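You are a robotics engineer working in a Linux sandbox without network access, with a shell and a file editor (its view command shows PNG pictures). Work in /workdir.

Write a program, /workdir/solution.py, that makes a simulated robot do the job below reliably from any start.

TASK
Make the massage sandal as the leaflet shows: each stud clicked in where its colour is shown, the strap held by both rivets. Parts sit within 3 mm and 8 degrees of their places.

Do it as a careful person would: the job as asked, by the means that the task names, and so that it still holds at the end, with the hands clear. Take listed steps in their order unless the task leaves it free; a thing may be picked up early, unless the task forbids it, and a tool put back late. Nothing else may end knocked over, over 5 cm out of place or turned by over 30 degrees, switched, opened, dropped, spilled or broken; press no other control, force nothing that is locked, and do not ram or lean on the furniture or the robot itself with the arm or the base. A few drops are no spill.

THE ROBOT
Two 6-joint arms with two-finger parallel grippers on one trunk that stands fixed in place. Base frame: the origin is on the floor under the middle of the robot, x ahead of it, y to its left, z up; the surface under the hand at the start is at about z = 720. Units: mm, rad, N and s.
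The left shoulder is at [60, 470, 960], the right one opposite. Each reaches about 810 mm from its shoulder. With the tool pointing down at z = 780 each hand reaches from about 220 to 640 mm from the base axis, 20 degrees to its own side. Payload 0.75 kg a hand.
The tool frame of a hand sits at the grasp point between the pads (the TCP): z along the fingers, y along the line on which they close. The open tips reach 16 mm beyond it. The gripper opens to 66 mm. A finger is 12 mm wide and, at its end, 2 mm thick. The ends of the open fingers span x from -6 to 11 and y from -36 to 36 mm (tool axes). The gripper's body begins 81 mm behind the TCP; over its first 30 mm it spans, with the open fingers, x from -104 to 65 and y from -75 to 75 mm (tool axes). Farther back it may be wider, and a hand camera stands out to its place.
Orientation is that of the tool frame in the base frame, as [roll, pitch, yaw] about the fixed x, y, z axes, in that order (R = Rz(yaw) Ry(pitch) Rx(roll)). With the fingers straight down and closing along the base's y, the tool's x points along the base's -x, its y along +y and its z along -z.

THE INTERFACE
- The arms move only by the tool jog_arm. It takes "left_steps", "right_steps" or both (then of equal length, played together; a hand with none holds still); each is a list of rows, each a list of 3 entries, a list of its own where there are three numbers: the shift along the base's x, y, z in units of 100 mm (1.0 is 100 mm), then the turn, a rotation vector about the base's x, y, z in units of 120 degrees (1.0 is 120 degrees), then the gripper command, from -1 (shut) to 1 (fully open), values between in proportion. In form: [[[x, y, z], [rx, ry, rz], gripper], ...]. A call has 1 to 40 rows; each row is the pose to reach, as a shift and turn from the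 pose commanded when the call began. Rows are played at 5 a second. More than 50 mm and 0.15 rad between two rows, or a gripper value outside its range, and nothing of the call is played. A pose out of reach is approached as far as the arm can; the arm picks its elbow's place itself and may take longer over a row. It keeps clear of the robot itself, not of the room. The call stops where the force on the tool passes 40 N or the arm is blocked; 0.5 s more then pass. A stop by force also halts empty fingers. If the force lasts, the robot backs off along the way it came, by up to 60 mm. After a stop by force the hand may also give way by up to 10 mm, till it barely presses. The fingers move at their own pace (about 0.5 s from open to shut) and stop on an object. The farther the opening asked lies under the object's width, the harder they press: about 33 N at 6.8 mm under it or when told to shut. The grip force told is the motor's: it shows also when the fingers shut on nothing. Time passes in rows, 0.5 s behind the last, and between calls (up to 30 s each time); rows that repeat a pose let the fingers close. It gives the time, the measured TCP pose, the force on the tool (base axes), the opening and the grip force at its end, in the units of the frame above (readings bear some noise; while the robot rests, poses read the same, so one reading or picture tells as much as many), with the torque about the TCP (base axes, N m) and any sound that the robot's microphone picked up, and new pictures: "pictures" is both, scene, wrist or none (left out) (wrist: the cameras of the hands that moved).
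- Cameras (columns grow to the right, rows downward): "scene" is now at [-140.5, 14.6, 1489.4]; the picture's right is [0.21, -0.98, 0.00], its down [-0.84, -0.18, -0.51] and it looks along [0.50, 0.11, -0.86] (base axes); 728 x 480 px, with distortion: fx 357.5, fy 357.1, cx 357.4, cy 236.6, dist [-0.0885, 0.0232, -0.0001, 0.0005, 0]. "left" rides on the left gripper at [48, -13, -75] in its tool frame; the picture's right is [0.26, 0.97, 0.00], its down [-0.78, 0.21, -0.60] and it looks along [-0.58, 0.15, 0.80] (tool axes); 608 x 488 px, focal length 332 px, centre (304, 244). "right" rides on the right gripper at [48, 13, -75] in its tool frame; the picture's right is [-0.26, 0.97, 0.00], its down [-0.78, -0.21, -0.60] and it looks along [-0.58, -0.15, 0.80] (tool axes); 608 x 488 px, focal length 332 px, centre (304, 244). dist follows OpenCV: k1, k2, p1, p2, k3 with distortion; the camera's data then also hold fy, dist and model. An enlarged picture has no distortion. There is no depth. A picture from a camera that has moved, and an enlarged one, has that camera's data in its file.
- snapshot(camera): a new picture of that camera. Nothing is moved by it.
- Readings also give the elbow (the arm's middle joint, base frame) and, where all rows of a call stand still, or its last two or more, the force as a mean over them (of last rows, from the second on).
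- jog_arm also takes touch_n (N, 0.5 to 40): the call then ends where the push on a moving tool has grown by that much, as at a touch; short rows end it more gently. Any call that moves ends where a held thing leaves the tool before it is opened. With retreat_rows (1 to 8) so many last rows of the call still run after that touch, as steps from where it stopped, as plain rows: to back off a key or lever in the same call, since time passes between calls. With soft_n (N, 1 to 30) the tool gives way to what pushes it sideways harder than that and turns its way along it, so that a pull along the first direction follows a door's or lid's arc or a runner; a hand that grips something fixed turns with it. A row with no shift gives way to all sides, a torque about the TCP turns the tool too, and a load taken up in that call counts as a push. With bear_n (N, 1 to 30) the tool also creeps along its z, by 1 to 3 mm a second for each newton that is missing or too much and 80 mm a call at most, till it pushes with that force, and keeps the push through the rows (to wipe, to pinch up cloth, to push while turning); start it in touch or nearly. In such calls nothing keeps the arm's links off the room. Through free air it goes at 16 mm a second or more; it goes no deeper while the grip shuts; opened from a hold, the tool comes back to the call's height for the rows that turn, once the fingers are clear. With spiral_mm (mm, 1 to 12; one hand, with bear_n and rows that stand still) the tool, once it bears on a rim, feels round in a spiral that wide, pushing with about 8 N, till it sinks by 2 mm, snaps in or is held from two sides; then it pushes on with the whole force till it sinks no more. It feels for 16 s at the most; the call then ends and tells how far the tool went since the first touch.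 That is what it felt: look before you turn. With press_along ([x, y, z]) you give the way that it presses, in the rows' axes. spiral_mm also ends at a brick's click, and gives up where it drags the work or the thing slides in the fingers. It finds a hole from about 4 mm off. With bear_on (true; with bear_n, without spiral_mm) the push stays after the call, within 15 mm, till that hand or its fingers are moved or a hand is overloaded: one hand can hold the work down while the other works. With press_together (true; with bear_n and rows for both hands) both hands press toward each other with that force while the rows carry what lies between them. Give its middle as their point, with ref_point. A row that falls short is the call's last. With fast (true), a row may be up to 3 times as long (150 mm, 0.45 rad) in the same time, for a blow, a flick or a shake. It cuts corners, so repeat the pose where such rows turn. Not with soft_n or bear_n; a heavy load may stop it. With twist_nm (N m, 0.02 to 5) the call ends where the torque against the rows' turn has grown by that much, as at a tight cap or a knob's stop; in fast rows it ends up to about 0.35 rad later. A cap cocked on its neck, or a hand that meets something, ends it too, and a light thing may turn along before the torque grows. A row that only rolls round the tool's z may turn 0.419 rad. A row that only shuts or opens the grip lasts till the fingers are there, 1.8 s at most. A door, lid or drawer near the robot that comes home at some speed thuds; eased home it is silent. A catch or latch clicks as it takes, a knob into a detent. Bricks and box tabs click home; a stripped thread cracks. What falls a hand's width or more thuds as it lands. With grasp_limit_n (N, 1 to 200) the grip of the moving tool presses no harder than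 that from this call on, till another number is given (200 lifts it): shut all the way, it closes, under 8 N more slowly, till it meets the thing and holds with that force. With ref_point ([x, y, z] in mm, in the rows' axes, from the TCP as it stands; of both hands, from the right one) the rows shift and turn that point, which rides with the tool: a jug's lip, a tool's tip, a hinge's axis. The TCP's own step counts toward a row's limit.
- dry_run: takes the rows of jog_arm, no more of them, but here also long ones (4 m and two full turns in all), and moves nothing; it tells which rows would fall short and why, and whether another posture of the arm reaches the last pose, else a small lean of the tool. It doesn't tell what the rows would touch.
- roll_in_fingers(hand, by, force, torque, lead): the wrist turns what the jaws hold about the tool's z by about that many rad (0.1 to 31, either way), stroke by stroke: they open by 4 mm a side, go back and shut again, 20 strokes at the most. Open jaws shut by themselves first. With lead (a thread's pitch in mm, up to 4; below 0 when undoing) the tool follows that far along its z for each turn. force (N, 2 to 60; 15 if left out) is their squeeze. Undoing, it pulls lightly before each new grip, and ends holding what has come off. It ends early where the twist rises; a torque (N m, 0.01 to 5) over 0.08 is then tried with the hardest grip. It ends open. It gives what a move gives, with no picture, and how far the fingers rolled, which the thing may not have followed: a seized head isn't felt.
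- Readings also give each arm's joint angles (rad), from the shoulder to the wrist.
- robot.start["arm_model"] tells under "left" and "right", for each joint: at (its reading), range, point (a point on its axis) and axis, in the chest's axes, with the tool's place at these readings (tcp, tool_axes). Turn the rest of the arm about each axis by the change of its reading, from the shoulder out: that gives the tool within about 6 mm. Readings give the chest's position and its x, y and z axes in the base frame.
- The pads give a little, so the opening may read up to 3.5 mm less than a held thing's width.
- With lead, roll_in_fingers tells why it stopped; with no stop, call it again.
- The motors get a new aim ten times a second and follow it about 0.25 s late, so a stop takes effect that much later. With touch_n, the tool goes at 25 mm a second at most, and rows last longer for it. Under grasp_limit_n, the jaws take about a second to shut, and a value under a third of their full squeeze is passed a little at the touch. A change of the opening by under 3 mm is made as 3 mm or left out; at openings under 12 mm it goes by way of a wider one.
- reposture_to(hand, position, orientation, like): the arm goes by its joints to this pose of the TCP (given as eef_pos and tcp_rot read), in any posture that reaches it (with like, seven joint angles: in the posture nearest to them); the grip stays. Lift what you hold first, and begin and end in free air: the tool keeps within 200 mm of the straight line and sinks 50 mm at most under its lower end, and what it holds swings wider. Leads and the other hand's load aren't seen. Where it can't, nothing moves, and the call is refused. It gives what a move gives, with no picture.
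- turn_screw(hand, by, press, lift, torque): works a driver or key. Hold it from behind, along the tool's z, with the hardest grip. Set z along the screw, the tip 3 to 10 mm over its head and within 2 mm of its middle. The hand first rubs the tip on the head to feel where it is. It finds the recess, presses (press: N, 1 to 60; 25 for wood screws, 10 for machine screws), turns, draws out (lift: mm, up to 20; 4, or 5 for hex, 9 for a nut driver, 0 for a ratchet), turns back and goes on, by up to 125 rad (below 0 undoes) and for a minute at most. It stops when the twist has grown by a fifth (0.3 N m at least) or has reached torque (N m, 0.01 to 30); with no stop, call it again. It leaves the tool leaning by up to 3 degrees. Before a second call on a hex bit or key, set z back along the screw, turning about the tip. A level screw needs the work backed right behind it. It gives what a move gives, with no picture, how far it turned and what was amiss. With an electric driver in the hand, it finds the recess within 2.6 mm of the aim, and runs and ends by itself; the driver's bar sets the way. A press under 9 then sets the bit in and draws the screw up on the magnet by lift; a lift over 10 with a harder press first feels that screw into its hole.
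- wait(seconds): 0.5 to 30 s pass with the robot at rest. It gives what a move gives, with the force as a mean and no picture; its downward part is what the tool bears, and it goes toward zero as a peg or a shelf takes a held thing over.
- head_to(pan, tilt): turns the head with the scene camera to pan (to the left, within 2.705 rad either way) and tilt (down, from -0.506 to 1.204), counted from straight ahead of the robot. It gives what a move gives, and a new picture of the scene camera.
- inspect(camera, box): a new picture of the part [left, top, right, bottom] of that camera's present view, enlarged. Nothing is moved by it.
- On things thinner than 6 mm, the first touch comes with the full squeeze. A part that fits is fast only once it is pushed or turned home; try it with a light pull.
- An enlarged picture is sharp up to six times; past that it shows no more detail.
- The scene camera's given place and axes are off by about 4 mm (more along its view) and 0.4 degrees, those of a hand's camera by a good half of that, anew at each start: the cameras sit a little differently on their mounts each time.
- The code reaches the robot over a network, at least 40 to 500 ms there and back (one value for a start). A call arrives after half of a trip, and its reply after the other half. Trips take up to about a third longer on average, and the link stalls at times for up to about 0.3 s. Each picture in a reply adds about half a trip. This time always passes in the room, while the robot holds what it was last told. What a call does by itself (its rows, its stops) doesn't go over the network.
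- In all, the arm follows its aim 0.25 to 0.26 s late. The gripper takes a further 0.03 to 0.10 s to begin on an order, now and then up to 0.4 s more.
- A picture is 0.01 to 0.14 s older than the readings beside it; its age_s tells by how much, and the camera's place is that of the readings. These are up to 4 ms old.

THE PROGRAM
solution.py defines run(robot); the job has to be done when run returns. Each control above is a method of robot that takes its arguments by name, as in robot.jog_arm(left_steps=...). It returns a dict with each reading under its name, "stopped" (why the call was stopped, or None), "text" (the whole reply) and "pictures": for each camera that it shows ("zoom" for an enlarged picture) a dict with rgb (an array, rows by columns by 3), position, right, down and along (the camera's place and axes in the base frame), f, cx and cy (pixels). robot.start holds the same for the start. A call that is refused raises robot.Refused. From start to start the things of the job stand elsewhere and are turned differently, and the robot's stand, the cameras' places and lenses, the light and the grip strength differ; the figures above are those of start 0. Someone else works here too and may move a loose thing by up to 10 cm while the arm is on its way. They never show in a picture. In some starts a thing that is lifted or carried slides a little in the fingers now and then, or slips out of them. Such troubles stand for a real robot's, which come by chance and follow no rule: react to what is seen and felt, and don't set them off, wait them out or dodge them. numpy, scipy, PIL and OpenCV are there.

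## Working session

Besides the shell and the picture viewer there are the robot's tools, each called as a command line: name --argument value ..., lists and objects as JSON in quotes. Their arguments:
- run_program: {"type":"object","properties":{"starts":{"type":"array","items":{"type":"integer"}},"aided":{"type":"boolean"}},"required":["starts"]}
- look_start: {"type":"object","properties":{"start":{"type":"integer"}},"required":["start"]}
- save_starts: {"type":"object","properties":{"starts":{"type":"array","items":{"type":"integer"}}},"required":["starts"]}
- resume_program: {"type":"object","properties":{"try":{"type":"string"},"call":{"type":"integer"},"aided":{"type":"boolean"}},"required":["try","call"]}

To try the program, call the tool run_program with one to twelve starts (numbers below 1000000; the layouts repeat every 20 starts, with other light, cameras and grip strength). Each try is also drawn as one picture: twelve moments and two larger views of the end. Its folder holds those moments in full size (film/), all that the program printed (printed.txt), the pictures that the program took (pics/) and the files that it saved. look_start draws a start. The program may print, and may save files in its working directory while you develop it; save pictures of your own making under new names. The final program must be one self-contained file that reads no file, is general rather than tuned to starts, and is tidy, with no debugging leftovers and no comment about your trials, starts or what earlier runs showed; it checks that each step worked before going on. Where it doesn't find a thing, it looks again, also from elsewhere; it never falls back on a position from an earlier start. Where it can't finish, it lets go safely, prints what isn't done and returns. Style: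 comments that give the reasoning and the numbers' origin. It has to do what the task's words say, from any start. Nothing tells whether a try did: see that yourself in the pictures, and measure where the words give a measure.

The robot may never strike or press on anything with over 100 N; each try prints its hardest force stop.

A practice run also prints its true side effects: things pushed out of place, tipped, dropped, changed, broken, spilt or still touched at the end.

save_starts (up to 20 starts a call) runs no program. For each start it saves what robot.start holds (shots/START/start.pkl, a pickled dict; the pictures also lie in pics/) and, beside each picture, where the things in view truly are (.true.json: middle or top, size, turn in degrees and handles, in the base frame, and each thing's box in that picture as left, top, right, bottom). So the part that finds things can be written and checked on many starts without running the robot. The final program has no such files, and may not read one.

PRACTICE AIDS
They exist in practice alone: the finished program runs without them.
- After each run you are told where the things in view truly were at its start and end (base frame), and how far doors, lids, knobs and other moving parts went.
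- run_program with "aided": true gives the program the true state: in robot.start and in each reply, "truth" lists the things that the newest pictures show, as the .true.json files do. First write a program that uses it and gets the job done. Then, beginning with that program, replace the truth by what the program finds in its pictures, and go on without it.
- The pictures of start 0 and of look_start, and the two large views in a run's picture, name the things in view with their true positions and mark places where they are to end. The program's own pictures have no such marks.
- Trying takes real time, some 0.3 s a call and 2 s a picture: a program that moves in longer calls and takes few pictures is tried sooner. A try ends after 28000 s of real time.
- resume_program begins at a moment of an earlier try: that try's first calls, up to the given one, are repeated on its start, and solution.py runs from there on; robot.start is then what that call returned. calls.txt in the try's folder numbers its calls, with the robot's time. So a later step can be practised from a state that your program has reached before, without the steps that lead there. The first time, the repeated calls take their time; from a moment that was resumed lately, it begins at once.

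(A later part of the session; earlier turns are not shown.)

```bash
cd /workdir; cat src/b_vision.py
```

```text
# ---------------------------------------------------------------- pictures
class View:
    """An undistorted picture and its camera's place in some frame."""

    def __init__(self, picture, position=np.zeros(3), axes=np.eye(3)):
        """Position and axes are those of the wanted frame in the base frame."""
        self.rgb = np.asarray(picture['rgb'], np.float32)
        self.f = float(picture['f'])
        self.centre = np.array([picture['cx'], picture['cy']]) - 0.5   # to pixel middles
        self.size = np.array(self.rgb.shape[1::-1])
        u, _, v = np.linalg.svd(np.array([picture[k] for k in ('right', 'down', 'along')], float).T)
        self.origin, self.axes = axes.T @ (picture['position'] - position), axes.T @ u @ v
        self.masks = {}

    def depth(self, points):
        return (points - self.origin) @ self.axes[:, 2]

    def project(self, points):
        v = (points - self.origin) @ self.axes
        return self.centre + self.f * v[..., :2] / np.maximum(v[..., 2:], 1.0)

    def ray(self, pixel):
        d = (np.asarray(pixel, float) - self.centre) / self.f
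        return np.concatenate([d, np.ones(d.shape[:-1] + (1,))], -1) @ self.axes.T

    def on_level(self, pixel, z):
        d = self.ray(pixel)
        return self.origin + d * (z - self.origin[2]) / d[..., 2:]

    def scale(self, points):
        """Pixels per mm at these points."""
        return self.f / np.maximum(self.depth(points), 1.0)

    def inside(self, pixels, margin=0):
        return np.all((pixels >= margin) & (pixels < self.size - margin), -1)

    def sample(self, pixels, image=None):
        """The picture, or an image of its size, at a table of pixels."""
        return cv2.remap(np.asarray(self.rgb if image is None else image, np.float32), pixels.astype(np.float32),
                         None, cv2.INTER_LINEAR, borderMode=cv2.BORDER_REPLICATE)

    def zoom_box(self, point, width):
        """The part of the picture that is width mm wide round a point; sharp up to six times."""
        half = np.clip(width * self.scale(point) / self.size[0], 1 / 6, 0.98) * self.size / 2
        middle = np.clip(self.project(point), half, self.size - half)
        return np.r_[middle - half, middle + half].astype(int).tolist()

    def mask(self, colour):
        """Pixels of this colour, told by ratios so that shade does not matter.

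        With a = log(R/G) and b = log(B/G), grey is at (0, 0), wood on the line
        b = -1.5 a, yellow and brass near (0.3, -1.2), red at (1.1, -0.1) and blue
        at (-0.5, 0.5). The limits lie about a third of the way to each."""
        if not self.masks:
            logs = np.log(cv2.GaussianBlur(self.rgb, (0, 0), 0.9) + 8)
            a = logs[..., 0] - logs[..., 1] + 0.04      # the board's grey is a little blue
            b = logs[..., 2] - logs[..., 1] - 0.02
            yellow = (-b - 1.6 * a > 0.2) & (b < -0.4) & (a > 0.05)
            self.masks = {'yellow': yellow, 'brass': yellow,
                          'red': (a + 0.66 * b > 0.33) & (a > 0.4),
                          'blue': (b - a > 0.45) & (b > 0.2),
                          'wood': (a > 0.13) & (b < -0.16) & (np.abs(b + 1.5 * a) < 0.22)}
        return self.masks[colour]

    def rims(self, colour, gap):
        """The rims of the patches of this colour, with highlights up to gap pixels wide filled."""
        size = 2 * int(gap / 2 + 0.5) + 1
        mask = cv2.morphologyEx(self.mask(colour).astype(np.uint8), cv2.MORPH_CLOSE,
                                cv2.getStructuringElement(cv2.MORPH_ELLIPSE, (size, size)))
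        return [c[:, 0] for c in cv2.findContours(mask, cv2.RETR_EXTERNAL, cv2.CHAIN_APPROX_NONE)[0]]


class Hull:
    """The silhouette of convex points: its corners and the outward normal of the side after each."""

    def __init__(self, view, points):
        pixels = view.project(points)
        self.order = cv2.convexHull(pixels.astype(np.float32), returnPoints=False)[:, 0]
        self.corners = pixels[self.order]
        self.sides = np.concatenate([self.corners[1:], self.corners[:1]]) - self.corners
        self.normals = self.sides[:, ::-1] * [1, -1] / (norm(self.sides)[:, None] + 1e-9)

    def outside(self, pixels):
        """How far pixels lie outside (inside: below 0)."""
        return (pixels @ self.normals.T - (self.corners * self.normals).sum(1)).max(-1)

    def paint(self, image, corner=0, value=1):
        return cv2.fillConvexPoly(image, np.int32(np.clip(self.corners - corner, -3e4, 3e4) * 16), value, shift=4)


def solve(residuals, start, spread, rounds=12):
    """Robust least squares with a prior: the parameters lie within spread of 0.

    Residuals are in units of their noise; far ones count less (Cauchy weights),
    with a scale that shrinks as the fit settles. Returns parameters and residuals."""
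    x = np.array(start, float)
    r = residuals(x)
    for _ in range(rounds if len(r) else 0):
        jacobian = np.array([(residuals(x + step) - r) / 0.004 for step in np.diag(spread * 0.004)]).T
        weight = 1 / (1 + (r / max(2.0, 2.5 * np.median(np.abs(r)))) ** 2)
        normal = jacobian.T @ (weight[:, None] * jacobian) + np.eye(len(x))
        step = np.linalg.solve(normal, -jacobian.T @ (weight * r) - x / spread)
        step *= min(1.0, 1.5 / (norm(step) + 1e-9))
        x = x + step * spread
        r = residuals(x)
        if norm(step) < 0.003:
            break
    return x, r


def shifted(pose, pivot, x):
    """A pose after a turn by x[3:] about the pivot and a shift by x[:3], both in its own axes."""
    position, axes = pose
    rotation = turn(axes @ x[3:])
    return pivot + axes @ x[:3] + rotation @ (position - pivot), rotation @ axes


# ---------------------------------------------------------------- poses from edges
def outline(view, pieces, pose, hidden):
    """The points of a thing's silhouette that nothing hides.

    Returns them in the thing's frame, their normals in the picture and their pieces' numbers."""
    placed = [piece.at(*pose) for piece in pieces]
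    shown = [k for k, points in enumerate(placed)
             if view.depth(points).min() > 10 and view.inside(view.project(points), -100).any()]
    hulls = {k: Hull(view, placed[k]) for k in shown}
    depths = {k: view.depth(placed[k]).mean() for k in shown}
    covers = [Hull(view, points) for points in hidden]
    found = [(np.zeros((0, 3)), np.zeros((0, 2)), np.zeros(0, int))]
    for k, hull in hulls.items():
        scale, lengths = view.f / depths[k], norm(hull.sides)
        places = np.arange(0, lengths.sum() - 1e-6, max(0.6 * scale, 2))
        side = np.searchsorted(np.cumsum(lengths), places)
        share = 1 - ((np.cumsum(lengths)[side] - places) / (lengths[side] + 1e-9))[:, None]
        corners = pieces[k].points[hull.order]
        points = corners[side] + (np.roll(corners, -1, 0) - corners)[side] * share
        pixels = view.project(pose[0] + points @ pose[1].T)
        clear = view.inside(pixels, 6)
        # A piece of the same colour blots an edge out even from behind.
        others = [hulls[j] for j in shown if j != k and pieces[j].solid
                  and (depths[j] < depths[k] or pieces[j].colour == pieces[k].colour)]
        for cover in covers + others:
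            clear[clear] = cover.outside(pixels[clear]) > max(0.5 * scale, 1)
        found.append((points[clear], hull.normals[side[clear]], np.full(clear.sum(), k)))
    return [np.concatenate(column) for column in zip(*found)]


def nearest_edges(view, pixels, normals, reach, tints):
    """For each pixel the best edge of its tint within reach along its normal, and its strength."""
    steps = np.maximum(0.5, reach / 14)[:, None] * np.arange(-24, 25)
    lines = pixels[:, None] + normals[:, None] * steps[..., None]
    tangents = (normals[:, ::-1] * [1, -1])[:, None] * np.clip(reach / 4, 0.3, 1)[:, None, None]
    colours = sum(view.sample(lines + tangents * shift) for shift in (-3, -1, 1, 3)) / 4
    logs = np.log(colours + 12)
    jump = logs[:, :-6] - logs[:, 6:]
    # In deep shade hue fades, so any step in brightness counts a little as well.
    strength = np.maximum((jump * tints[:, None]).sum(2) + 0.15 * np.abs(jump.mean(2)), 0)
    best = (strength * np.exp(-0.5 * (steps[:, 3:-3] / reach[:, None]) ** 2)).argmax(1)
    rows = np.arange(len(pixels))[:, None]
    window = np.clip(best[:, None] + np.arange(-2, 9), 0, steps.shape[1] - 1)
    colours, steps = colours[rows, window], steps[rows, window]
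    rise = np.maximum((np.diff(colours, axis=1) * (colours[:, -1:] - colours[:, :1])).sum(2), 1e-3) ** 2
    offset = ((steps[:, 1:] + steps[:, :-1]) / 2 * rise).sum(1) / rise.sum(1)
    return pixels + normals * offset[:, None], strength[rows[:, 0], best]


def trace(views, pieces, pose, pivot, spread, hidden=(), reaches=(1.5, 0.8, 0.4, 0.3)):
    """Refines a pose on the pictures' edges, which are sought within reaches (mm) in turn.

    The pose may be off by spread (three shifts, three turns about the pivot). Returns it,
    and for each piece how many points of its outline show and how many lie on an edge."""
    x, tints = np.zeros(6), np.array([TINTS[piece.colour] for piece in pieces])
    shown = good = np.zeros(len(pieces))
    for reach in reaches:
        found, (position, axes) = [], shifted(pose, pivot, x)
        for view in views:
            points, normals, numbers = outline(view, pieces, (position, axes), hidden)
            if len(points):
                placed = position + points @ axes.T
                scale = view.scale(placed)
                edges, strength = nearest_edges(view, view.project(placed), normals,
                                                np.maximum(reach * scale, 1.5), tints[numbers])
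                noise = np.maximum(0.12 * scale, 0.5) + 0.08 * reach * scale
                found.append((view, points, normals / noise[:, None], edges, strength > 0.06, numbers))
        if not found:
            break

        def residuals(x):
            position, axes = shifted(pose, pivot, x)
            return np.concatenate([((view.project(position + points @ axes.T) - edges) * normals).sum(1)[sharp]
                                   for view, points, normals, edges, sharp, _ in found])

        x, r = solve(residuals, x, np.asarray(spread, float), 6)
        sharp, numbers = (np.concatenate([f[k] for f in found]) for k in (4, 5))
        shown = np.bincount(numbers, minlength=len(pieces))
        good = np.bincount(numbers[sharp], np.abs(r) < 1.3, len(pieces))
        for f, part in zip(found, np.split(np.abs(r) < 1.3, np.cumsum([f[4].sum() for f in found]))):  #DEV
            f[0].traced = {**getattr(f[0], 'traced', {}), id(pieces[0]): (f[3][f[4]], part)}  #DEV
    return shifted(pose, pivot, x), shown, good


# ---------------------------------------------------------------- studs in pictures
class Blob:
    """A patch of one colour, with its rim found to a fraction of a pixel."""

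    def __init__(self, view, rim, scale, hidden=()):
        self.view, self.scale, self.light = view, scale, view.rgb.max(2)
        self.corner = np.maximum(rim.min(0) - int(12 * scale) - 2, 0)
        span = np.minimum(rim.max(0) + int(12 * scale) + 2, view.size) - self.corner
        self.patch = cv2.fillPoly(np.zeros(span[::-1], np.uint8), [rim - self.corner], 1)
        self.middle = self.middle_of(self.patch)
        pick = np.arange(0, len(rim), max(1, len(rim) // 90))
        tangent = (np.roll(rim, -3, 0) - np.roll(rim, 3, 0))[pick] + 1e-6
        outward = tangent[:, ::-1] * [-1, 1] / norm(tangent)[:, None]
        # The true edge is where the colour is half way from the inside's to the outside's.
        colours = view.sample(rim[pick, None] + outward[:, None] * np.linspace(-3.5, 3.5, 15)[:, None])
        inner, outer = colours[:, :2].mean(1), colours[:, -2:].mean(1)
        contrast = inner - outer
        contrast -= 0.7 * contrast.mean(1, keepdims=True)       # shading tells less than hue
        share = ((colours - outer[:, None]) * contrast[:, None]).sum(2) / (
            ((inner - outer) * contrast).sum(1, keepdims=True) + 1e-6)
        self.rim = rim[pick] + outward * (np.clip(share, 0, 1).sum(1) * 0.5 - 3.75)[:, None]
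        # Where a finger or the picture's edge cuts the patch, its rim is no silhouette.
        self.cut, self.seen = ~view.inside(self.rim, 3), np.ones_like(self.patch)
        for cover in (Hull(view, points) for points in hidden):
            self.cut |= cover.outside(self.rim) < 0.8 * scale
            cover.paint(self.seen, self.corner, 0)
        self.seen |= self.patch

    def middle_of(self, patch):
        m = cv2.moments(patch, True)
        return np.array([m['m10'], m['m01']]) / max(m['m00'], 1) + self.corner

    def drawn(self, shape, centre, axis):
        patch = np.zeros_like(self.patch)
        for points in shape.at(centre, axis):
            Hull(self.view, points).paint(patch, self.corner)
        return patch & self.seen

    def overlap(self, shape, centre, axis):
        """Common area of patch and silhouette over their joint area."""
        drawn = self.drawn(shape, centre, axis)
        return np.count_nonzero(drawn & self.patch) / np.count_nonzero(drawn | self.patch)

    def misfit(self, shape, centre, axis):
        """Distances in mm from the rim to the shape's silhouette."""
        d = np.minimum(*[Hull(self.view, points).outside(self.rim) for points in shape.at(centre, axis)])
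        return np.where(self.cut, np.maximum(d, 0), d) / self.scale

    def align(self, shape, axis, depth, leeway):
        """Where a stud with this axis covers the patch; its size may change depth by leeway mm."""
        view = self.view
        centre = view.origin + view.ray(self.middle) * depth + axis * shape.height * 0.35
        drawn = self.drawn(shape, centre, axis)
        centre = centre + (view.ray(self.middle) - view.ray(self.middle_of(drawn))) * depth
        farther = depth * (np.sqrt(np.count_nonzero(drawn) / np.count_nonzero(self.patch)) - 1)
        return centre + view.ray(self.middle) * np.clip(farther, -leeway, leeway)

    def fit(self, shape, centre, axis, shift, swing):
        """The pose within shift (mm) and swing (rad) of a rough one whose silhouette fits best."""
        axes, pivot = axes_along(axis), centre - axis * shape.height / 2

        def pose(x):
            tilted = unit(axes @ np.r_[x[3:], 1])
            return pivot + x[:3] + tilted * shape.height / 2, tilted

        x, _ = solve(lambda x: self.misfit(shape, *pose(x)) / max(0.15, 0.5 / self.scale),
                     np.zeros(5), np.array([shift] * 3 + [swing] * 2), 6)
        return pose(x)

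    def shading(self, shape, centre, axis):
        """How badly light from above explains the patch's brightness, as a share of its mean.

        This tells a dome from an underside with its stem, which look alike in outline."""
        view, axes = self.view, axes_along(axis)
        points, normals = centre + shape.skin @ axes.T, shape.normals @ axes.T
        pixels, sight = view.project(points), unit(view.origin - centre)
        head, pin = (Hull(view, p).outside(pixels) for p in shape.at(centre, axis))
        covered = (pin < 0) & ~shape.on_pin if axis @ sight > 0 else (head < 0) & shape.on_pin
        weight = np.maximum(normals @ sight - 0.15, 0) * shape.areas * ~covered * (np.minimum(head, pin) < -0.3 * self.scale)
        light = view.sample(pixels[None], self.light)[0]
        weight *= view.sample(pixels[None] - self.corner, self.seen)[0] > 0.5
        terms = np.c_[np.ones(len(light)), normals[:, 2]]
        factors = np.linalg.lstsq(terms * weight[:, None] ** 0.5, light * weight ** 0.5, rcond=None)[0]
        model = terms @ factors if factors[1] > 0 else np.average(light, weights=weight + 1e-9)
        return np.average(np.abs(light - model), weights=weight + 1e-9) / np.average(light, weights=weight + 1e-9)

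    def identify(self, kind, axes, depth, leeway):
        """Tries a stud with these axes, and refines the likeliest of each sort.

        Returns the best one's flaw (about its misfit in mm), centre and axis."""
        shape, fine, tried = SHAPES[kind], [], []
        rough = [(self.align(shape, axis, depth, leeway), axis) for axis in axes]
        rough = sorted(((self.overlap(shape, *pose), pose) for pose in rough), key=lambda r: -r[0])
        for k, (overlap, (centre, axis)) in enumerate(rough):
            upright = abs(axis[2]) > 0.95
            if overlap > rough[0][0] - 0.12 and (upright or len(tried) < 5) and not any(
                    angle_between(axis, a) < 0.4 for a in tried):
                tried.append(axis)
                pose = self.fit(shape, centre, axis, leeway / 2, 0.04)
                misfit = np.minimum(np.abs(self.misfit(shape, *pose)), 1.5)
                flaw = np.sqrt(np.mean(misfit ** 2)) + 2 * (1 - self.overlap(shape, *pose))
                # Brass mirrors its surroundings, so its shading tells little.
                flaw += self.shading(shape, *pose) * (1 if kind == 'brass' else 5)
                fine.append((flaw, self.align(shape, axis, depth, leeway), axis) if upright else (flaw, *pose))
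        return min(fine, key=lambda f: f[0])

    def kind(self, colour):
        """Plastic is evenly bright; brass is dull, with a glint about twice as bright."""
        light = self.light[tuple((np.argwhere(self.patch) + self.corner[::-1]).T)]
        glints = np.median(light) < 0.62 * np.percentile(light, 97)
        return colour if colour not in ('yellow', 'brass') else 'brass' if glints else 'yellow'

    def on_wood(self):
        """Whether there is wood nearly all round, from 2 to 4 mm off."""
        gap = cv2.distanceTransform(1 - self.patch, cv2.DIST_L2, 3) / self.scale
        ring = np.argwhere((gap > 2) & (gap < 4) & (self.seen > 0)) + self.corner[::-1]
        return len(ring) > 0 and self.view.mask('wood')[tuple(ring.T)].mean() > 0.7


def find_blobs(view, colour, scale, hidden=()):
    """Patches of this colour that are about as large as a stud (90 to 350 mm2) at that scale."""
    return [Blob(view, rim, scale, hidden) for rim in view.rims(colour, 0.8 * scale)
            if 35 < cv2.contourArea(rim) / scale ** 2 < 900]


def resting_axes():
    """How a stud can rest: on its stem, on its dome, on its side, or propped on stem or dome."""
    return [-UP, UP] + [heading(a) * np.cos(slope) + UP * np.sin(slope)
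                        for slope, count in ((0, 24), (-0.6, 12), (0.42, 12))
                        for a in np.linspace(0, 2 * np.pi, count, endpoint=False)]


# ---------------------------------------------------------------- marks on the sole
COLOURS = ('dark', 'red', 'yellow', 'blue')


def find_holes(view, widest):
    """Dark spots with wood all round: column, row and half length in pixels."""
    red = cv2.GaussianBlur(view.rgb[..., 0], (0, 0), 0.6)
    lit = cv2.morphologyEx(red, cv2.MORPH_CLOSE, np.ones((widest, widest), np.uint8))
    wood = view.mask('wood')
    count, labels, stats, _ = cv2.connectedComponentsWithStats((red < 0.55 * lit).astype(np.uint8))
    for k in range(1, count):
        x, y, w, h, area = stats[k]
        if area < 6 or area > widest ** 2 or min(x, y) < 4 or np.any([x + w, y + h] > view.size - 4):
            continue
        part = np.s_[y - 4:y + h + 4, x - 4:x + w + 4]
        core = (labels[part] == k).astype(np.uint8)
        near = cv2.dilate(core, np.ones((5, 5))) > 0
        ring = (cv2.dilate(core, np.ones((9, 9))) > 0) & ~near
        if wood[part][ring].mean() < 0.85:
            continue
        light, dark = 0.85 * np.median(red[part][ring]), 1.25 * np.median(red[part][core > 0])
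        weight = (np.clip((light - red[part]) / max(light - dark, 5), 0, 1) * near).ravel()
        pixels = np.mgrid[part][::-1].reshape(2, -1)
        if weight.sum() < 5:
            continue
        short, long = 2 * np.sqrt(np.abs(np.linalg.eigvalsh(np.cov(pixels, aweights=weight, bias=True))))
        if weight.sum() > 0.75 * np.pi * short * long or short < 2:       # an ellipse is full
            yield (*np.average(pixels, 1, weight), long)


def find_spots(view, widest, hidden=()):
    """Holes and whole stud heads: column, row, radius and colour's number, largest first."""
    spots = [(*spot, 0) for spot in find_holes(view, widest)]
    covers = [Hull(view, points) for points in hidden]
    for number in (1, 2, 3):
        for rim in view.rims(COLOURS[number], 3):
            m = cv2.moments(rim)
            if (m['m00'] > max(50, 0.88 * cv2.contourArea(cv2.convexHull(rim))) and view.inside(rim, 2).all()
                    and all((cover.outside(rim) < 0).mean() < 0.15 for cover in covers)):
                spots.append((m['m10'] / m['m00'], m['m01'] / m['m00'], np.sqrt(m['m00'] / np.pi) + 0.5, number))
    return np.array(sorted(spots, key=lambda s: -s[2])).reshape(-1, 4)


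def match_spots(view, spots, marks, pose, pivot, spread):
    """The pose of a pattern of marks (rows of place, radius, colour's number), from a rough one.

    Each way to pair the largest spots with marks is followed up as a Kalman filter
    would, and the one that explains most spots wins. Returns the pose and the marks seen."""
    spread = np.asarray(spread, float)

    def predict(x):
        position, axes = shifted(pose, pivot, x)
        points = position + marks[:, :3] @ axes.T
        return np.c_[view.project(points), marks[:, 3] * view.scale(points)]

    def linear(x):
        y = predict(x)
        return y, np.stack([(predict(x + d) - y) / 0.002 for d in np.diag(spread * 0.002)], -1)

    # A head is no ball, so its patch tells its middle and size less well than a hole's does.
    noise = 0.5 + spots[:, 2:3] * np.where(spots[:, 3:] > 0, [0.08, 0.08, 0.14], [0.05, 0.05, 0.12])

    def update(x, pairs):
        s, m = np.array(pairs).T
        for _ in range(3):
            y, jacobian = linear(x)
            j = (jacobian[m] / noise[s, :, None]).reshape(-1, 6)
            r = ((spots[s, :3] - y[m]) / noise[s]).ravel()
            covariance = np.linalg.inv(j.T @ j + np.eye(6))
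            step = covariance @ (j.T @ r - x / spread)
            x = x + step * spread
            if norm(step) < 0.05:
                break
        return x, covariance, y + jacobian @ step, jacobian, norm(r - j @ step) ** 2 + norm(x / spread) ** 2

    def distances(k, covariance, y, jacobian):
        s = jacobian @ covariance @ jacobian.transpose(0, 2, 1) + np.diag(noise[k] ** 2)
        d = np.einsum('hi,hij,hj->h', spots[k, :3] - y, np.linalg.pinv(s), spots[k, :3] - y)
        return np.where((marks[:, 4] == spots[k, 3]) & view.inside(y[:, :2], -400), d, np.inf)

    tracks = [(0.0, [], (np.zeros(6), np.eye(6), *linear(np.zeros(6)), 0.0))]
    for k in range(min(len(spots), 28)):
        grown = list(tracks)
        for _, pairs, state in tracks:
            d = distances(k, *state[1:4])
            for m in np.argsort(d)[:3]:
                if d[m] < 16 and m not in [p[1] for p in pairs]:
                    new = update(state[0], pairs + [(k, m)])
                    grown.append((new[4] - 12 * (len(pairs) + 1), pairs + [(k, m)], new))
        grown.sort(key=lambda t: t[0])
        tracks = [t for t in grown[:8] if t[0] < grown[0][0] + 30]
    _, pairs, state = tracks[0]
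    return shifted(pose, pivot, state[0]), [m for _, m in pairs]
```

```bash
cd /workdir; cat src/c_arm.py src/z_dev.py
```

```text
# ---------------------------------------------------------------- the arm
# Link lengths and joint ranges are those of robot.start['arm_model']. The left arm
# mirrors the right one. Joints: waist, shoulder, elbow, forearm roll, wrist, hand roll.
UPPER_ARM, FOREARM, HAND, CRANK = 305.9, 300.0, 199.8, 0.1974
# The ranges less a margin for sag. The wrist stays bent one way, because near
# straight the two rolls line up and the arm cannot follow a pose.
LOWEST = np.array([-2.9, -1.7, 0.55, -2.85, 0.38, -2.9])
HIGHEST = np.array([2.9, 1.17, 3.0, 2.85, 2.1, 2.9])
# A joint follows only once its aim leads it by about this much (rad), and it yields
# to a load with this stiffness (N m per rad). Both show in the arm's readings.
FRICTION_BAND = np.array([0.0013, 0.016, 0.0042, 0.0012, 0.0015, 0.0015])
STIFFNESS = np.array([500.0, 130.0, 1600.0, 55.0, 100.0, 20.0])
TIP = np.array([2.8, 0.0, 16.0])        # middle of the fingers' ends in the tool frame
TIP_HALF = 4.6                          # half of their width there
FULL_OPENING = 66.0
STILL = (np.zeros(3), np.zeros(3))      # a row that holds the pose


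def finger_section(z):
    """A finger is a wedge: its least x, greatest x and thickness at this z of the tool frame."""
    share = min((16 - z) / 61, 1.15)
    return -1.8 - 22.2 * share, 7.4 + 19.6 * share, 2 + 26 * share


def finger_hull(side, opening):
    return np.concatenate([box((low, high), side * (opening / 2 + np.array([0, thick])), (z,))
                           for z in (16, -45) for low, high, thick in [finger_section(z)]])


class Link:
    """The robot and its newest reply."""

    def __init__(self, robot):
        self.robot, self.last, self.clicks = robot, dict(robot.start), 0

    def call(self, control, **arguments):
        try:
            reply = getattr(self.robot, control)(**arguments)
        except self.robot.Refused as refusal:
            raise Failed('%s was refused: %s' % (control, refusal)) from None
        # A picture of an earlier moment must not pass for a new one.
        self.last = {**self.last, 'pictures': {}, 'stopped': None, **reply}
        self.clicks += any('heard' in line and 'snap' in line for line in reply['text'].splitlines())
        if 'heard' in reply['text']: log('    HEARD', [l for l in reply['text'].splitlines() if 'heard' in l])  #DEV
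        return reply


class Arm:
    """One arm: its kinematics, its camera, and moves that allow for joint friction.

    The readings are off by millimetres and degrees. Whenever the hand camera sees a
    thing of known pose, offset and twist are set so that poses agree with that thing."""

    def __init__(self, link, name):
        self.link, self.name = link, name
        self.side = 1 if name == 'left' else -1
        self.shoulder = np.array(link.last['arm_model'][name]['point'][1]) + link.last['chest position']
        self.opening = FULL_OPENING
        self.lead = np.zeros(6)         # where in its friction band each joint is
        self.mount = np.zeros(3)        # how far the camera sits off its given place
        self.offset, self.twist, self.offsets = np.zeros(3), np.eye(3), [np.zeros(3)]
        self.lens = None                # a view in the tool frame, to aim enlarged pictures by
        self.kind = self.load = self.width = None       # what it holds, its pose in the tool frame
        self.parked = False

    # -------------------------------------------------------- kinematics
    def read(self, what):
        return self.link.last[self.name + '_' + what]

    def reading(self):
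        return np.array(self.read('eef_pos')), Rotation.from_euler('xyz', self.read('tcp_rot')).as_matrix()

    def pose(self):
        position, axes = self.reading()
        return position - self.offset, self.twist @ axes

    def forward(self, q):
        waist = rz(-self.side * q[0])
        forearm = waist @ ry(q[1] + q[2])
        axes = forearm @ rz(-self.side * q[3]) @ ry(q[4]) @ rz(-self.side * q[5])
        return (self.shoulder + UPPER_ARM * (waist @ ry(q[1] + CRANK))[:, 2]
                + FOREARM * forearm[:, 2] + HAND * axes[:, 2]), axes

    def inverse(self, position, axes):
        wrist = position - HAND * axes[:, 2] - self.shoulder
        cosine = (wrist @ wrist - UPPER_ARM ** 2 - FOREARM ** 2) / (2 * UPPER_ARM * FOREARM)
        bend, azimuth = np.arccos(min(max(cosine, -1), 1)), azimuth_of(wrist)
        upper = (np.arctan2(np.hypot(*wrist[:2]), wrist[2])
                 - np.arctan2(FOREARM * np.sin(bend), UPPER_ARM + FOREARM * np.cos(bend)))
        m = (rz(azimuth) @ ry(upper + bend)).T @ axes
        return np.array([-self.side * azimuth, upper - CRANK, bend + CRANK,
                         -self.side * np.arctan2(m[1, 2], m[0, 2]), np.arctan2(np.hypot(*m[:2, 2]), m[2, 2]),
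                         -self.side * np.arctan2(m[2, 1], -m[2, 0])])

    def joints(self):
        return self.inverse(*self.reading())

    def joints_for(self, position, axes):
        return self.inverse(position + self.offset, self.twist.T @ axes)

    def slack(self, position, axes):
        """How far (rad) the joints stay inside their ranges at this pose."""
        q = self.joints_for(position, axes)
        return min((q - LOWEST).min(), (HIGHEST - q).min())

    def correct(self, seen, true, rotation=np.eye(3)):
        """Makes a point that was seen at one place be at the other, and turns the tool's pose."""
        position = self.pose()[0]
        offset = self.offset + position + rotation @ (seen - position) - true
        if norm(offset - np.median(self.offsets, 0)) > 32:
            raise Failed('it is not where it was')
        self.offset, self.twist = offset, rotation @ self.twist

    def forget_correction(self):
        """A correction holds for one posture. Its usual part, the scene camera's error, stays."""
        if norm(self.offset - np.median(self.offsets, 0)) > 0:
            self.offsets.append(self.offset)
        self.offset, self.twist = np.median(self.offsets, 0), np.eye(3)

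    # -------------------------------------------------------- moves
    def jog(self, rows, pictures='none', **options):
        """Plays rows of (shift, turn) from the pose commanded so far. Returns why it stopped, if so."""
        grip = float(np.clip(2 * self.opening / FULL_OPENING - 1, -1, 1))
        steps = [[(shift / 100).tolist(), (rotation / (2 * np.pi / 3)).tolist(), grip] for shift, rotation in rows]
        self.parked = False
        stopped = self.link.call('jog_arm', pictures=pictures, **{self.name + '_steps': steps}, **options)['stopped']
        if stopped: log('    STOPPED', stopped[:200])  #DEV
        if self.kind and self.read('grip_width') < self.width * 0.6:
            self.kind = None
            raise Failed('it slipped out of the %s hand' % self.name)
        return stopped

    def play(self, aims, pace=35.0, hold=1, **options):
        """Moves the command along these joint angles, at most pace mm and 0.13 rad a row."""
        poses = [self.forward(aims[0])]
        for a, b in zip(aims, aims[1:]):
            count = 1
            while True:
                part = [self.forward(a + (b - a) * k / count) for k in range(count + 1)]
                longest = max(max(norm(p[0] - n[0]) / pace, norm(turn_vector(n[1] @ p[1].T)) / 0.13)
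                              for p, n in zip(part, part[1:]))
                if longest <= 1:
                    break
                count = max(count + 1, int(count * longest))
            poses += part[1:]
        poses += poses[-1:] * hold
        for k in range(0, len(poses) - 1, 40):
            origin, axes = poses[k]
            stopped = self.jog([(p - origin, turn_vector(a @ axes.T)) for p, a in poses[k + 1:k + 41]],
                               **(options if k + 41 >= len(poses) else dict(options, pictures='none')))
            if stopped:
                return stopped

    def follow(self, path, **options):
        """Goes through these joint angles; a joint that reverses is given its friction band twice."""
        start = self.joints()
        aims, lead, last = [start], self.lead, start
        for q in path:
            moved = np.abs(q - last) > 0.0015
            lead, last = np.where(moved, np.sign(q - last) * FRICTION_BAND, lead), np.where(moved, q, last)
            aims.append(q + lead - self.lead)
        stopped = self.play(aims, **options)
        went = self.joints() - start
        stuck = np.clip(self.lead + aims[-1] - start - went, -FRICTION_BAND, FRICTION_BAND)
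        self.lead = np.where((np.abs(went) > 0.004) | (len(path) > 1), lead, stuck)
        if stopped:
            raise Failed('the %s arm was stopped: %s' % (self.name, stopped[:90]))

    def line(self, position, axes=None, **options):
        """Goes straight to a pose."""
        here, now = self.pose()
        swing = np.zeros(3) if axes is None else turn_vector(axes @ now.T)
        count = int(max(norm(position - here) / 30, norm(swing) / 0.12)) + 1
        path = np.array([self.joints_for(here + (position - here) * k / count, turn(swing * k / count) @ now)
                         for k in range(count + 1)])
        if (np.any(path[1:] < np.minimum(LOWEST - 0.2, path[0] - 0.01)) or np.any(path[1:] > HIGHEST + 0.2)
                or np.abs(np.diff(path, axis=0)).max() > 1):
            log('    cannot', path[0], path[-1])  #DEV
            raise Failed('the %s arm cannot go that way' % self.name)
        self.follow(path[1:], **options)

    def rise(self, height):
        """Goes straight up; where the joints cannot do that, the shoulder alone lifts the arm."""
        position, axes = self.pose()
        if self.slack(position + UP * height, axes) > -0.15:
            self.line(position + UP * height, pace=20)
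        else:
            self.follow([self.joints() - np.eye(6)[1] * height / norm((position - self.shoulder)[:2])], pace=20)

    def set_opening(self, opening, **options):
        self.opening = opening
        self.jog([STILL] * 2, **options)

    def let_go(self, gap):
        """Opens by this much on each side."""
        self.kind = None
        self.set_opening(min(self.read('grip_width') + 2 + 2 * gap, FULL_OPENING))

    def bear(self, force, seconds):
        """Creeps down till it bears with this force."""
        self.jog([STILL] * int(5 * seconds), bear_n=force, press_along=[0, 0, -1])
        self.lead[1] = FRICTION_BAND[1]

    def press(self, force):
        """Pushes down till it hears a click or reads this force, and lets off again.

        A command that just lies lower would also push outward, nearly as hard, because
        the shoulder is soft and the elbow stiff. So each joint's aim is led by just
        the torque that an upright force needs."""
        start, clicks, top = self.joints(), self.link.clicks, self.pose()[0][2]
        levers = np.array([self.forward(start + d)[0][2] - self.forward(start)[0][2] for d in np.eye(6) * 1e-4]) * 10
        asked = 0.0
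        while asked < 2 * force and self.link.clicks == clicks and self.pose()[0][2] > top - 25:
            more = min(7.0, force - self.read('force')[2])
            if more < 1.5:
                break
            if self.play([start - levers / STIFFNESS * n for n in (asked, asked + more)], pace=3):
                return self.link.clicks > clicks        # the robot has let off by itself
            asked += more
            state(self, 'press %.0f' % asked)  #DEV
        self.play([start - levers / STIFFNESS * n for n in (asked, 0)], pace=8)
        state(self, 'let off')  #DEV
        return self.link.clicks > clicks

    # -------------------------------------------------------- the camera
    def view(self, picture):
        position, axes = self.pose()
        view = View(picture, *self.reading())
        view.origin, view.axes = position + axes @ (view.origin + self.mount), axes @ view.axes
        return view

    def look(self):
        pictures = self.link.last['pictures']
        if self.name not in pictures:
            pictures = self.link.call('snapshot', camera=self.name)['pictures']
        return self.view(pictures[self.name])

    def look_at(self, point, width):
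        """An enlarged view that is width mm wide round a point."""
        position, axes = self.pose()
        part = self.lens.zoom_box(axes.T @ (point - position) - self.mount, width)
        return self.view(self.link.call('inspect', camera=self.name, box=part)['pictures']['zoom'])

    def fingers(self, sides=(-1, 1)):
        position, axes = self.pose()
        return [position + finger_hull(side, self.read('grip_width')) @ axes.T for side in sides]

    def held(self):
        """The pose of what it holds."""
        position, axes = self.pose()
        return position + axes @ self.load[0], axes @ self.load[1]

    def set_held(self, pose):
        position, axes = self.pose()
        self.load = axes.T @ (pose[0] - position), axes.T @ pose[1]

    def calibrate(self):
        """Finds how the camera sits on its mount from three edges of each open fingertip."""
        view = self.lens = View(self.link.call('snapshot', camera=self.name)['pictures'][self.name], *self.reading())
        y = self.read('grip_width') / 2
        edges = np.array([[(x, s * (y + d), z) for x, d, z in edge] for s in (-1, 1) for edge in (
            ((7.37, 3.76, 15.92), (9.77, 9.16, 3.92)), ((-1.83, 0, 15.92), (7.37, 0, 15.92)),
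            ((-1.83, 0, 15.92), (-7.38, 1.65, 0.92)))])
        inside = np.array([(TIP[0], s * (y + 2), 5) for s in (-1, 1) for _ in range(3)])
        light = np.log(cv2.GaussianBlur(view.rgb.mean(2), (0, 0), 0.7) + 25)

        def lines(shift):
            ends = view.project(edges - shift)
            outward = (ends[:, 1] - ends[:, 0])[:, ::-1] * [1, -1]
            outward *= np.sign((outward * (ends.mean(1) - view.project(inside - shift))).sum(1))[:, None]
            return ends, outward / norm(outward)[:, None]

        shift = np.zeros(3)
        for reach in (22, 12, 6, 3):
            ends, outward = lines(shift)
            along = ends[:, :1] + (ends[:, 1:] - ends[:, :1]) * np.linspace(0.15, 0.9, 10)[:, None]
            steps = np.arange(-reach, reach, 0.25)
            pixels = along[:, :, None] + outward[:, None, None] * steps[:, None]
            rise = np.gradient(view.sample(pixels.reshape(60, -1, 2), light), axis=1)
            rise = cv2.blur(rise, (5, 1)).reshape(6, 10, -1)
            found = along + outward[:, None] * steps[rise.argmax(2)][..., None]
            clear = rise.max(2) > 0.015
            if clear.sum() < 30:
                return False

            def residuals(x):
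                ends, outward = lines(x)
                return ((found - ends[:, :1]) * outward[:, None]).sum(2)[clear] / 0.4

            shift, r = solve(residuals, shift, np.full(3, 2.5))
        log('calibrate', self.name, shift, (np.abs(r) < 2).sum())  #DEV
        if (np.abs(r) < 2).sum() < 42:
            return False
        self.mount = shift
        return True


# ---- development only
import pickle, time, json, traceback
LOG = open('log.txt', 'w')
def fmt(x):
    if isinstance(x, np.ndarray): return np.round(x.astype(float), 1 if np.abs(x).max(initial=0) > 3 else 2).tolist()
    if isinstance(x, (float, np.floating)): return round(float(x), 2)
    return x
def log(*a): print(*[fmt(x) for x in a], file=LOG, flush=True)
COUNT = [0]
def dump(tag, view, hulls=(), dots=()):
    COUNT[0] += 1
    im = np.ascontiguousarray(view.rgb[..., ::-1].astype(np.uint8))
    for p in hulls:
        if view.depth(p).min() > 5: cv2.polylines(im, [np.int32(Hull(view, p).corners * 16)], True, (255, 255, 255), 1, cv2.LINE_AA, 4)
    for d in dots: cv2.circle(im, tuple(np.int32(np.array(d[:2]) * 16).tolist()), int(16 * (d[2] if len(d) > 2 else 1.5)), (255, 0, 255), 1, cv2.LINE_AA, 4)
    for es, gs in getattr(view, 'traced', {}).values():
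        for e, g in zip(es, gs): cv2.circle(im, tuple(np.int32(e * 16).tolist()), 16, (0, 255, 0) if g else (0, 0, 255), -1, cv2.LINE_AA, 4)
    cv2.putText(im, '%d %s' % (COUNT[0], tag), (4, 16), 0, .55, (0, 255, 255), 1, cv2.LINE_AA)
    cv2.imwrite('d%03d_%s.jpg' % (COUNT[0], tag.split()[0]), im); log('    d%d' % COUNT[0], tag)
def state(arm, tag):
    r = arm.link.last; P, R = arm.pose()
    txt = [l for l in r.get('text', '').split('\n') if l and not l.startswith(('left', 'right', 'chest', 'head', 't:', 'the right tool went', 'the left tool went', 'stops so far'))]
    log('  [%s]' % tag, r['t'], P, 'F', arm.read('force'), 'w', arm.read('grip_width'), (r.get('stopped') or '')[:90], ' | '.join(txt)[:120])
def truth(link, name, near):
    T = [t for t in link.last.get('truth', []) if name in t['name']]
    if T:
        t = min(T, key=lambda t: norm(np.array(t['centre']) - near)); return t['centre'], t['yaw'], t['tilt']
```

```bash
cd /workdir; cat src/d_world.py
```

```text
# ---------------------------------------------------------------- what is where
class Chart:
    """A grid over the table, seen from above; rows run along x."""

    corner, cell, shape = np.array([120.0, -900.0]), 2.0, (380, 900)
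    points = np.stack(np.meshgrid(corner[0] + cell * np.arange(shape[0]),
                                  corner[1] + cell * np.arange(shape[1]), indexing='ij'), -1)

    @classmethod
    def index(cls, points):
        cells = np.clip(np.rint((points[..., :2] - cls.corner) / cls.cell), 0, np.array(cls.shape) - 1).astype(int)
        return cells[..., 0], cells[..., 1]

    @classmethod
    def fill(cls, image, polygon, value):
        corners = (polygon[:, 1::-1] - cls.corner[::-1]) / cls.cell
        return cv2.fillPoly(image, [np.int32(corners * 16)], float(value), shift=4)

    @classmethod
    def of(cls, view, image, z):
        """An image of the view's size, laid out on the grid as if all in it were at height z."""
        pixels = view.project(np.dstack([cls.points, np.full(cls.shape, z)]))
        return view.sample(pixels, image) * view.inside(pixels)

    @classmethod
    def best_fit(cls, image, polygons, yaws, allowed):
        """Where a pattern of (polygon, weight) agrees best with the image: score, place and yaw."""
        best = (-np.inf,)
        reach = int(max(norm(polygon[:, :2]).max() for polygon, _ in polygons) / cls.cell) + 1
        padded = np.pad(image, reach).astype(np.float32)
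        for yaw in yaws:
            pattern = np.zeros((2 * reach + 1,) * 2, np.float32)
            for polygon, weight in polygons:
                cv2.fillPoly(pattern, [np.int32(((polygon @ rz(yaw).T)[:, 1::-1] / cls.cell + reach) * 16)],
                             float(weight), shift=4)
            score = np.where(allowed, cv2.matchTemplate(padded, pattern, cv2.TM_CCORR), -np.inf)
            cell = np.unravel_index(score.argmax(), cls.shape)
            best = max(best, (score[cell] / pattern.clip(0).sum(), cls.points[cell], yaw), key=lambda b: b[0])
        return best


def plan_of(points):
    """The convex outline of points as seen from above."""
    return points[cv2.convexHull(points[:, :2].astype(np.float32), returnPoints=False)[:, 0]]


def rectangle(xs, ys):
    return plan_of(box(xs, ys, (0,)))


def within(polygon, point):
    """How far a point lies inside a polygon, seen from above (outside: below 0)."""
    return cv2.pointPolygonTest(polygon[:, :2].astype(np.float32), (float(point[0]), float(point[1])), True)


class Part:
    """A stud or rivet. The scene camera tells on which ray it is, a hand camera how it rests."""

    def __init__(self, kind, middle, ray, level):
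        self.kind, self.shape, self.middle, self.ray, self.level = kind, SHAPES[kind], middle, ray, level
        self.centre = self.axis = None

    def rest(self, axis, level, sunk=0.0):
        """Moves the head's middle along the ray to the height that this way of resting gives."""
        inward = axis * self.shape.height * 0.45
        z = level + self.shape.rest_height(axis) - sunk - inward[2]
        self.middle = self.middle + self.ray * (z - self.middle[2]) / self.ray[2]
        self.centre, self.axis, self.level = self.middle + inward, axis, level
        return self

    def solids(self):
        if self.axis is None:       # it may stand or lie, with its stem any way
            return [self.middle + CIRCLE * (self.shape.radius + 6) + UP * 12]
        return self.shape.at(self.centre, self.axis)


class World:
    """The kit as the scene camera sees it."""

    def __init__(self, link):
        self.link = link
        self.board = self.sole = self.strap = None      # poses: place and axes
        self.parts = []                                 # the loose ones
        self.filled, self.clicked = set(), set()        # numbers of holes
        self.strap_seated = False
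        self.wide = None

    # -------------------------------------------------------- the model
    def on_board(self, points):
        return self.board[0] + points @ self.board[1].T

    def on_sole(self, points):
        return self.sole[0] + points @ self.sole[1].T

    @staticmethod
    def seat(k):
        """Where the head's underside rests at hole k, in the sole frame."""
        return HOLES[k] + UP * (FOOT if k in RIVETS else 0)

    def seated_part(self, k):
        return Part(KINDS[k], self.on_sole(self.seat(k) + UP * 5), -UP, SOLE).rest(
            -UP, self.on_sole(self.seat(k))[2], SHAPES[KINDS[k]].stem)

    def open_holes(self, kind=None):
        return [k for k in (*STUDS, *RIVETS) if k not in self.filled and kind in (None, KINDS[k])]

    def marks(self):
        """What a picture of the sole shows: rows for match_spots and pieces for trace."""
        rows, pieces = [], []
        for k, kind in enumerate(KINDS):
            if k in self.filled:
                shape = SHAPES[kind]
                rows.append((*self.seat(k) + UP * shape.height * 0.46, shape.radius * 1.03,
                             COLOURS.index(kind.replace('brass', 'yellow'))))
                lift = 0 if k in self.clicked else 1
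                pieces.append(Piece(shape.at(self.seat(k) + UP * lift, -UP)[0], kind))
            elif k in STUDS or not self.strap_seated:
                rows.append((*HOLES[k], HOLE_RADII[k], 0))
                pieces.append(Piece(HOLES[k] + CIRCLE * HOLE_RADII[k], 'dark', solid=False))
        return np.array(rows), pieces

    def level_under(self, point, on_wood):
        if on_wood:
            return SOLE if within(self.on_sole(SOLE_EDGE), point) > -12 else RACK
        return BOARD if np.all(np.abs((point - self.board[0]) @ self.board[1])[:2] < BOARD_HALF + 2) else TABLE

    def heights(self, without=()):
        """A chart of the tops of all things but those named or given."""
        chart = np.full(Chart.shape, TABLE, np.float32)
        # Behind the board and off its far corners stands clutter, as tall as a cup. Where
        # the sole or a part lies, there is none.
        for xs, ys in (((150, 500), (-1200, 1200)), ((130, 500), (-1200, -330)), ((130, 500), (330, 1200))):
            Chart.fill(chart, self.on_board(rectangle(xs, ys)), TABLE + 95)
        for point in [part.middle for part in self.parts] + list(self.on_sole(SOLE_EDGE)):
            Chart.fill(chart, point + CIRCLE * 48, TABLE)
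        Chart.fill(chart, self.on_board(rectangle(*np.outer(BOARD_HALF, (-1, 1)))), BOARD)
        solids = [self.on_board(rack) for rack in RACKS]
        solids += [points for part in self.parts if part not in without for points in part.solids()]
        if 'sole' not in without:
            Chart.fill(chart, self.on_sole(SOLE_EDGE), SOLE)
            solids += [self.seated_part(k).solids()[0] for k in self.filled if k not in without]
        if self.strap is not None and 'strap' not in without:
            solids += [piece.at(*self.strap) for piece in STRAP]
        for points in sorted(solids, key=lambda points: points[:, 2].max()):
            top = Chart.fill(np.zeros_like(chart), plan_of(points), points[:, 2].max())
            np.maximum(chart, top, out=chart)
        return chart

    # -------------------------------------------------------- looking
    def aim_head(self, pan=0.0):
        """At this tilt the board, 0.95 m off, is in the middle of the picture."""
        self.wide = View(self.link.call('head_to', pan=pan, tilt=0.8)['pictures']['scene'])

    def zoom(self, point, width):
        return View(self.link.call('inspect', camera='scene', box=self.wide.zoom_box(point, width))['pictures']['zoom'])

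    def survey(self):
        """Finds everything anew. The arms must be out of the way."""
        view = self.zoom(np.array([450.0, 0, BOARD]) if self.board is None else self.board[0] + UP * BOARD, 1300)
        self.find_board(view)
        self.find_sole(view)
        if self.strap_seated:
            self.strap = self.sole
        else:
            self.find_strap(view)
        self.find_parts()

    def find_board(self, view):
        """By its two wooden racks and its wooden margin, with grey round them."""
        half = np.outer(BOARD_HALF, (-1, 1))
        pattern = [(rectangle(*half) - (15, 0, 0), 0.7), (rectangle(*half * 0.97) - (15, 0, 0), 0)]
        for rack in RACKS:
            middle = rack.mean(0)
            pattern += [(middle + (plan_of(rack) - middle) * 1.45, -0.8), (plan_of(rack) - (7, 0, 0), 0),
                        (plan_of(rack), 1)]
        score, place, yaw = Chart.best_fit(Chart.of(view, view.mask('wood'), RACK), pattern,
                                           np.radians(np.arange(-8, 8.1, 1)), Chart.points[..., 0] < 600)
        if score < 0.3:
            raise Failed('the board is not in sight')
        self.board = np.r_[place, 0], rz(yaw)

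    def find_sole(self, view=None):
        """By its outline, and then exactly by its holes and studs."""
        view = view or self.zoom(self.sole[0], 600)
        wood = view.mask('wood').astype(np.uint8)
        for rack in RACKS:
            Hull(view, self.on_board(rack)).paint(wood, value=0)
        pattern = [(SOLE_EDGE * (1.15, 1.4, 0), -0.7), (SOLE_EDGE * (1.04, 1.12, 0), 0), (SOLE_EDGE, 1)]
        chart, near = Chart.of(view, wood, SOLE - 10), norm(Chart.points - self.board[0][:2]) < 260
        score, place, yaw = Chart.best_fit(chart, pattern, np.radians(np.arange(0, 180, 6)), near)
        if score < 0.25:
            raise Failed('the sole is not in sight')
        middle = np.r_[place, SOLE]
        if view.scale(middle) < 1:
            view = self.zoom(middle, 400)
        spots = find_spots(view, 2 * int(6 * view.scale(middle)) + 1)
        spots = spots[norm(view.on_level(spots[:, :2], SOLE) - middle) < 150]
        # The outline does not tell heel from toe for sure; the holes do.
        pose, seen = max((match_spots(view, spots, self.marks()[0], (middle, rz(yaw + half_turn)), middle,
                                      (12, 12, 1, 0.02, 0.03, 0.1)) for half_turn in (0, np.pi)),
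                         key=lambda match: len(match[1]))
        log('sole', score, len(seen), len(spots), pose[0], np.degrees(turn_vector(pose[1])), truth(self.link, 'sole', middle))  #DEV
        if len(seen) < 5:
            dump('nosole', view, dots=spots)  #DEV
            raise Failed('the holes of the sole are not in sight')
        self.sole = view.on_level(view.project(pose[0]), SOLE), rz(azimuth_of(pose[1][:, 0]))

    def find_strap(self, view):
        """As the darkest place of its size, and then by its silhouette."""
        x, y = np.moveaxis((Chart.points - self.board[0][:2]) @ self.board[1][:2, :2], -1, 0)
        dark = Chart.of(view, darkness(view, view.scale(self.sole[0])), BOARD + 25)
        dark = cv2.GaussianBlur(dark * (x > -185), (0, 0), 20 / Chart.cell) * ((x > -165) & (x < 150) & (np.abs(y) < 560))
        middle = np.r_[Chart.points[np.unravel_index(dark.argmax(), Chart.shape)], BOARD + 25]
        view = self.zoom(middle, 320)
        level = self.level_under(middle, within(self.on_sole(SOLE_EDGE), middle) > 20)
        middle = view.on_level(view.project(middle), level + PEG + STRAP_MIDDLE[2])
        self.strap = search_strap(view, middle, np.radians(np.arange(0, 360, 10)), 1.0)
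        log('strap', self.strap[0] + self.strap[1] @ [24.5, 0, 24], np.degrees(turn_vector(self.strap[1])), truth(self.link, 'strap', middle))  #DEV
        dump('strap', view, [p.at(*self.strap) for p in STRAP[-4:]])  #DEV

    def find_parts(self):
        """Finds the loose studs and rivets, and those that stand in the sole."""
        found = []
        for y, low, high in ((-300, -640, -150), (0, -150, 150), (300, 150, 640)):
            view = self.zoom(self.on_board(np.array([30, y, BOARD])), 600)
            scale = view.scale(self.on_board(np.array([30, y, BOARD])))
            for colour in ('red', 'yellow', 'blue'):
                for blob in find_blobs(view, colour, scale):
                    local = (view.on_level(blob.middle, BOARD + 10) - self.board[0]) @ self.board[1]
                    if low <= local[1] < high and -190 < local[0] < 300:
                        found.append((blob, blob.kind(colour), local))
            dump('tile', view, dots=[(*b.middle, 14) for b, _, _ in found if b.view is view])  #DEV
        self.filled, loose = set(self.clicked), []
        for blob, kind, local in found:
            view, shape = blob.view, SHAPES[kind]
            top = view.on_level(blob.middle, SOLE + 6)
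            holes = [k for k in (*STUDS, *RIVETS) if KINDS[k].replace('brass', 'yellow') == kind.replace('brass', 'yellow')
                     and norm(view.on_level(blob.middle, SOLE + self.seat(k)[2] + 6)[:2] - self.on_sole(HOLES[k])[:2]) < 4.5]
            if holes:
                self.filled.add(holes[0])
                continue
            low = view.on_level(blob.middle, BOARD + 9)
            rack_top = view.on_level(blob.middle, RACK + 6)
            if within(self.on_sole(SOLE_EDGE), low) > -3:
                level = SOLE
            elif (norm(self.on_board(RACK_HOLES)[:, :2] - rack_top[:2]).min() < 9
                  or max(within(plan_of(self.on_board(rack)), low) for rack in RACKS) > 0):
                level = RACK
            else:
                level = self.level_under(low, False)
            middle = view.on_level(blob.middle, level + 9)
            # Clutter has these colours too, but seldom a stud's outline, and it lies off the board.
            likeness = max(blob.overlap(shape, blob.align(shape, axis, view.depth(middle), 40), axis)
                           for axis in resting_axes()[:26:2])
            doubt = 1 - likeness + np.maximum(np.abs(local[:2]) - BOARD_HALF, 0).max() / 600
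            loose.append((doubt, Part(kind, middle, view.ray(blob.middle), level)))
        loose = [part for doubt, part in sorted(loose, key=lambda p: p[0]) if doubt < 0.62]
        self.parts = []
        for kinds in (('red',), ('blue',), ('yellow', 'brass')):
            self.parts += [part for part in loose if part.kind in kinds][:sum(len(self.open_holes(k)) for k in kinds)]
        log('parts', [(p.kind[:2], *p.middle.astype(int).tolist()) for p in self.parts], 'filled', self.filled)  #DEV


def darkness(view, scale):
    """From 0 to 1: how much darker than the grey board each place is."""
    light = cv2.GaussianBlur(view.rgb.max(2), (0, 0), 0.8)
    small = cv2.resize(light, None, fx=0.25 / scale, fy=0.25 / scale, interpolation=cv2.INTER_AREA)
    board = cv2.resize(cv2.medianBlur(small.astype(np.uint8), 45), tuple(view.size)).astype(np.float32)
    return np.clip((0.92 - light / (np.minimum(board, np.median(light)) + 1)) / 0.35, 0, 1)


def search_strap(view, middle, yaws, leeway):
    """The pose of the upright strap, whose middle is within 45 mm of this place."""
    scale = view.scale(middle)
    shrink = min(1.0, 1.2 / scale)
    reach, size = int(45 * scale * shrink), int(95 * scale * shrink)
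    corner = np.rint(view.project(middle) * shrink).astype(int) - reach - size
    dark = cv2.resize(darkness(view, scale), None, fx=shrink, fy=shrink, interpolation=cv2.INTER_AREA)
    dark = cv2.warpAffine(dark, np.c_[np.eye(2), -corner], (2 * (reach + size) + 1,) * 2)
    fits = []
    for yaw in yaws:
        position = middle - rz(yaw) @ STRAP_MIDDLE
        shape = np.zeros(view.size[::-1], np.uint8)
        for piece in STRAP + STRAP_PEGS:
            Hull(view, piece.at(position, rz(yaw))).paint(shape)
        shape = cv2.warpAffine(shape.astype(np.float32), np.c_[np.eye(2) * shrink, -corner - reach], (2 * size + 1,) * 2)
        score = cv2.matchTemplate(dark, shape - cv2.GaussianBlur(shape, (0, 0), 5 * scale * shrink) * 0.85, cv2.TM_CCORR)
        shift = (np.array(np.unravel_index(score.argmax(), score.shape))[::-1] - reach) / shrink
        fits.append((score.max(), position + view.on_level(view.project(middle) + shift, middle[2]) - middle, yaw))
    fits.sort(key=lambda fit: -fit[0])
    # Front and back look much alike, so the best fit of either is refined.
    rivals = fits[:1] + [fit for fit in fits if abs(wrap(fit[2] - fits[0][2])) > 2][:1]
    traces = [trace([view], STRAP + STRAP_PEGS, (position, rz(yaw)), position + rz(yaw) @ STRAP_MIDDLE,
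                    (5, 5, leeway, 0.05, 0.05, 0.1), reaches=(5, 3, 2, 1)) for _, position, yaw in rivals]
    log('   strap fits', [(round(f[0]), round(np.degrees(f[2]))) for f in rivals], [t[2].sum() / t[1].sum() for t in traces])  #DEV
    pose, shown, good = max(traces, key=lambda t: t[2].sum() / max(t[1].sum(), 1))
    if good.sum() < 0.25 * shown.sum():
        raise Failed('the strap is not in sight')
    return pose
```

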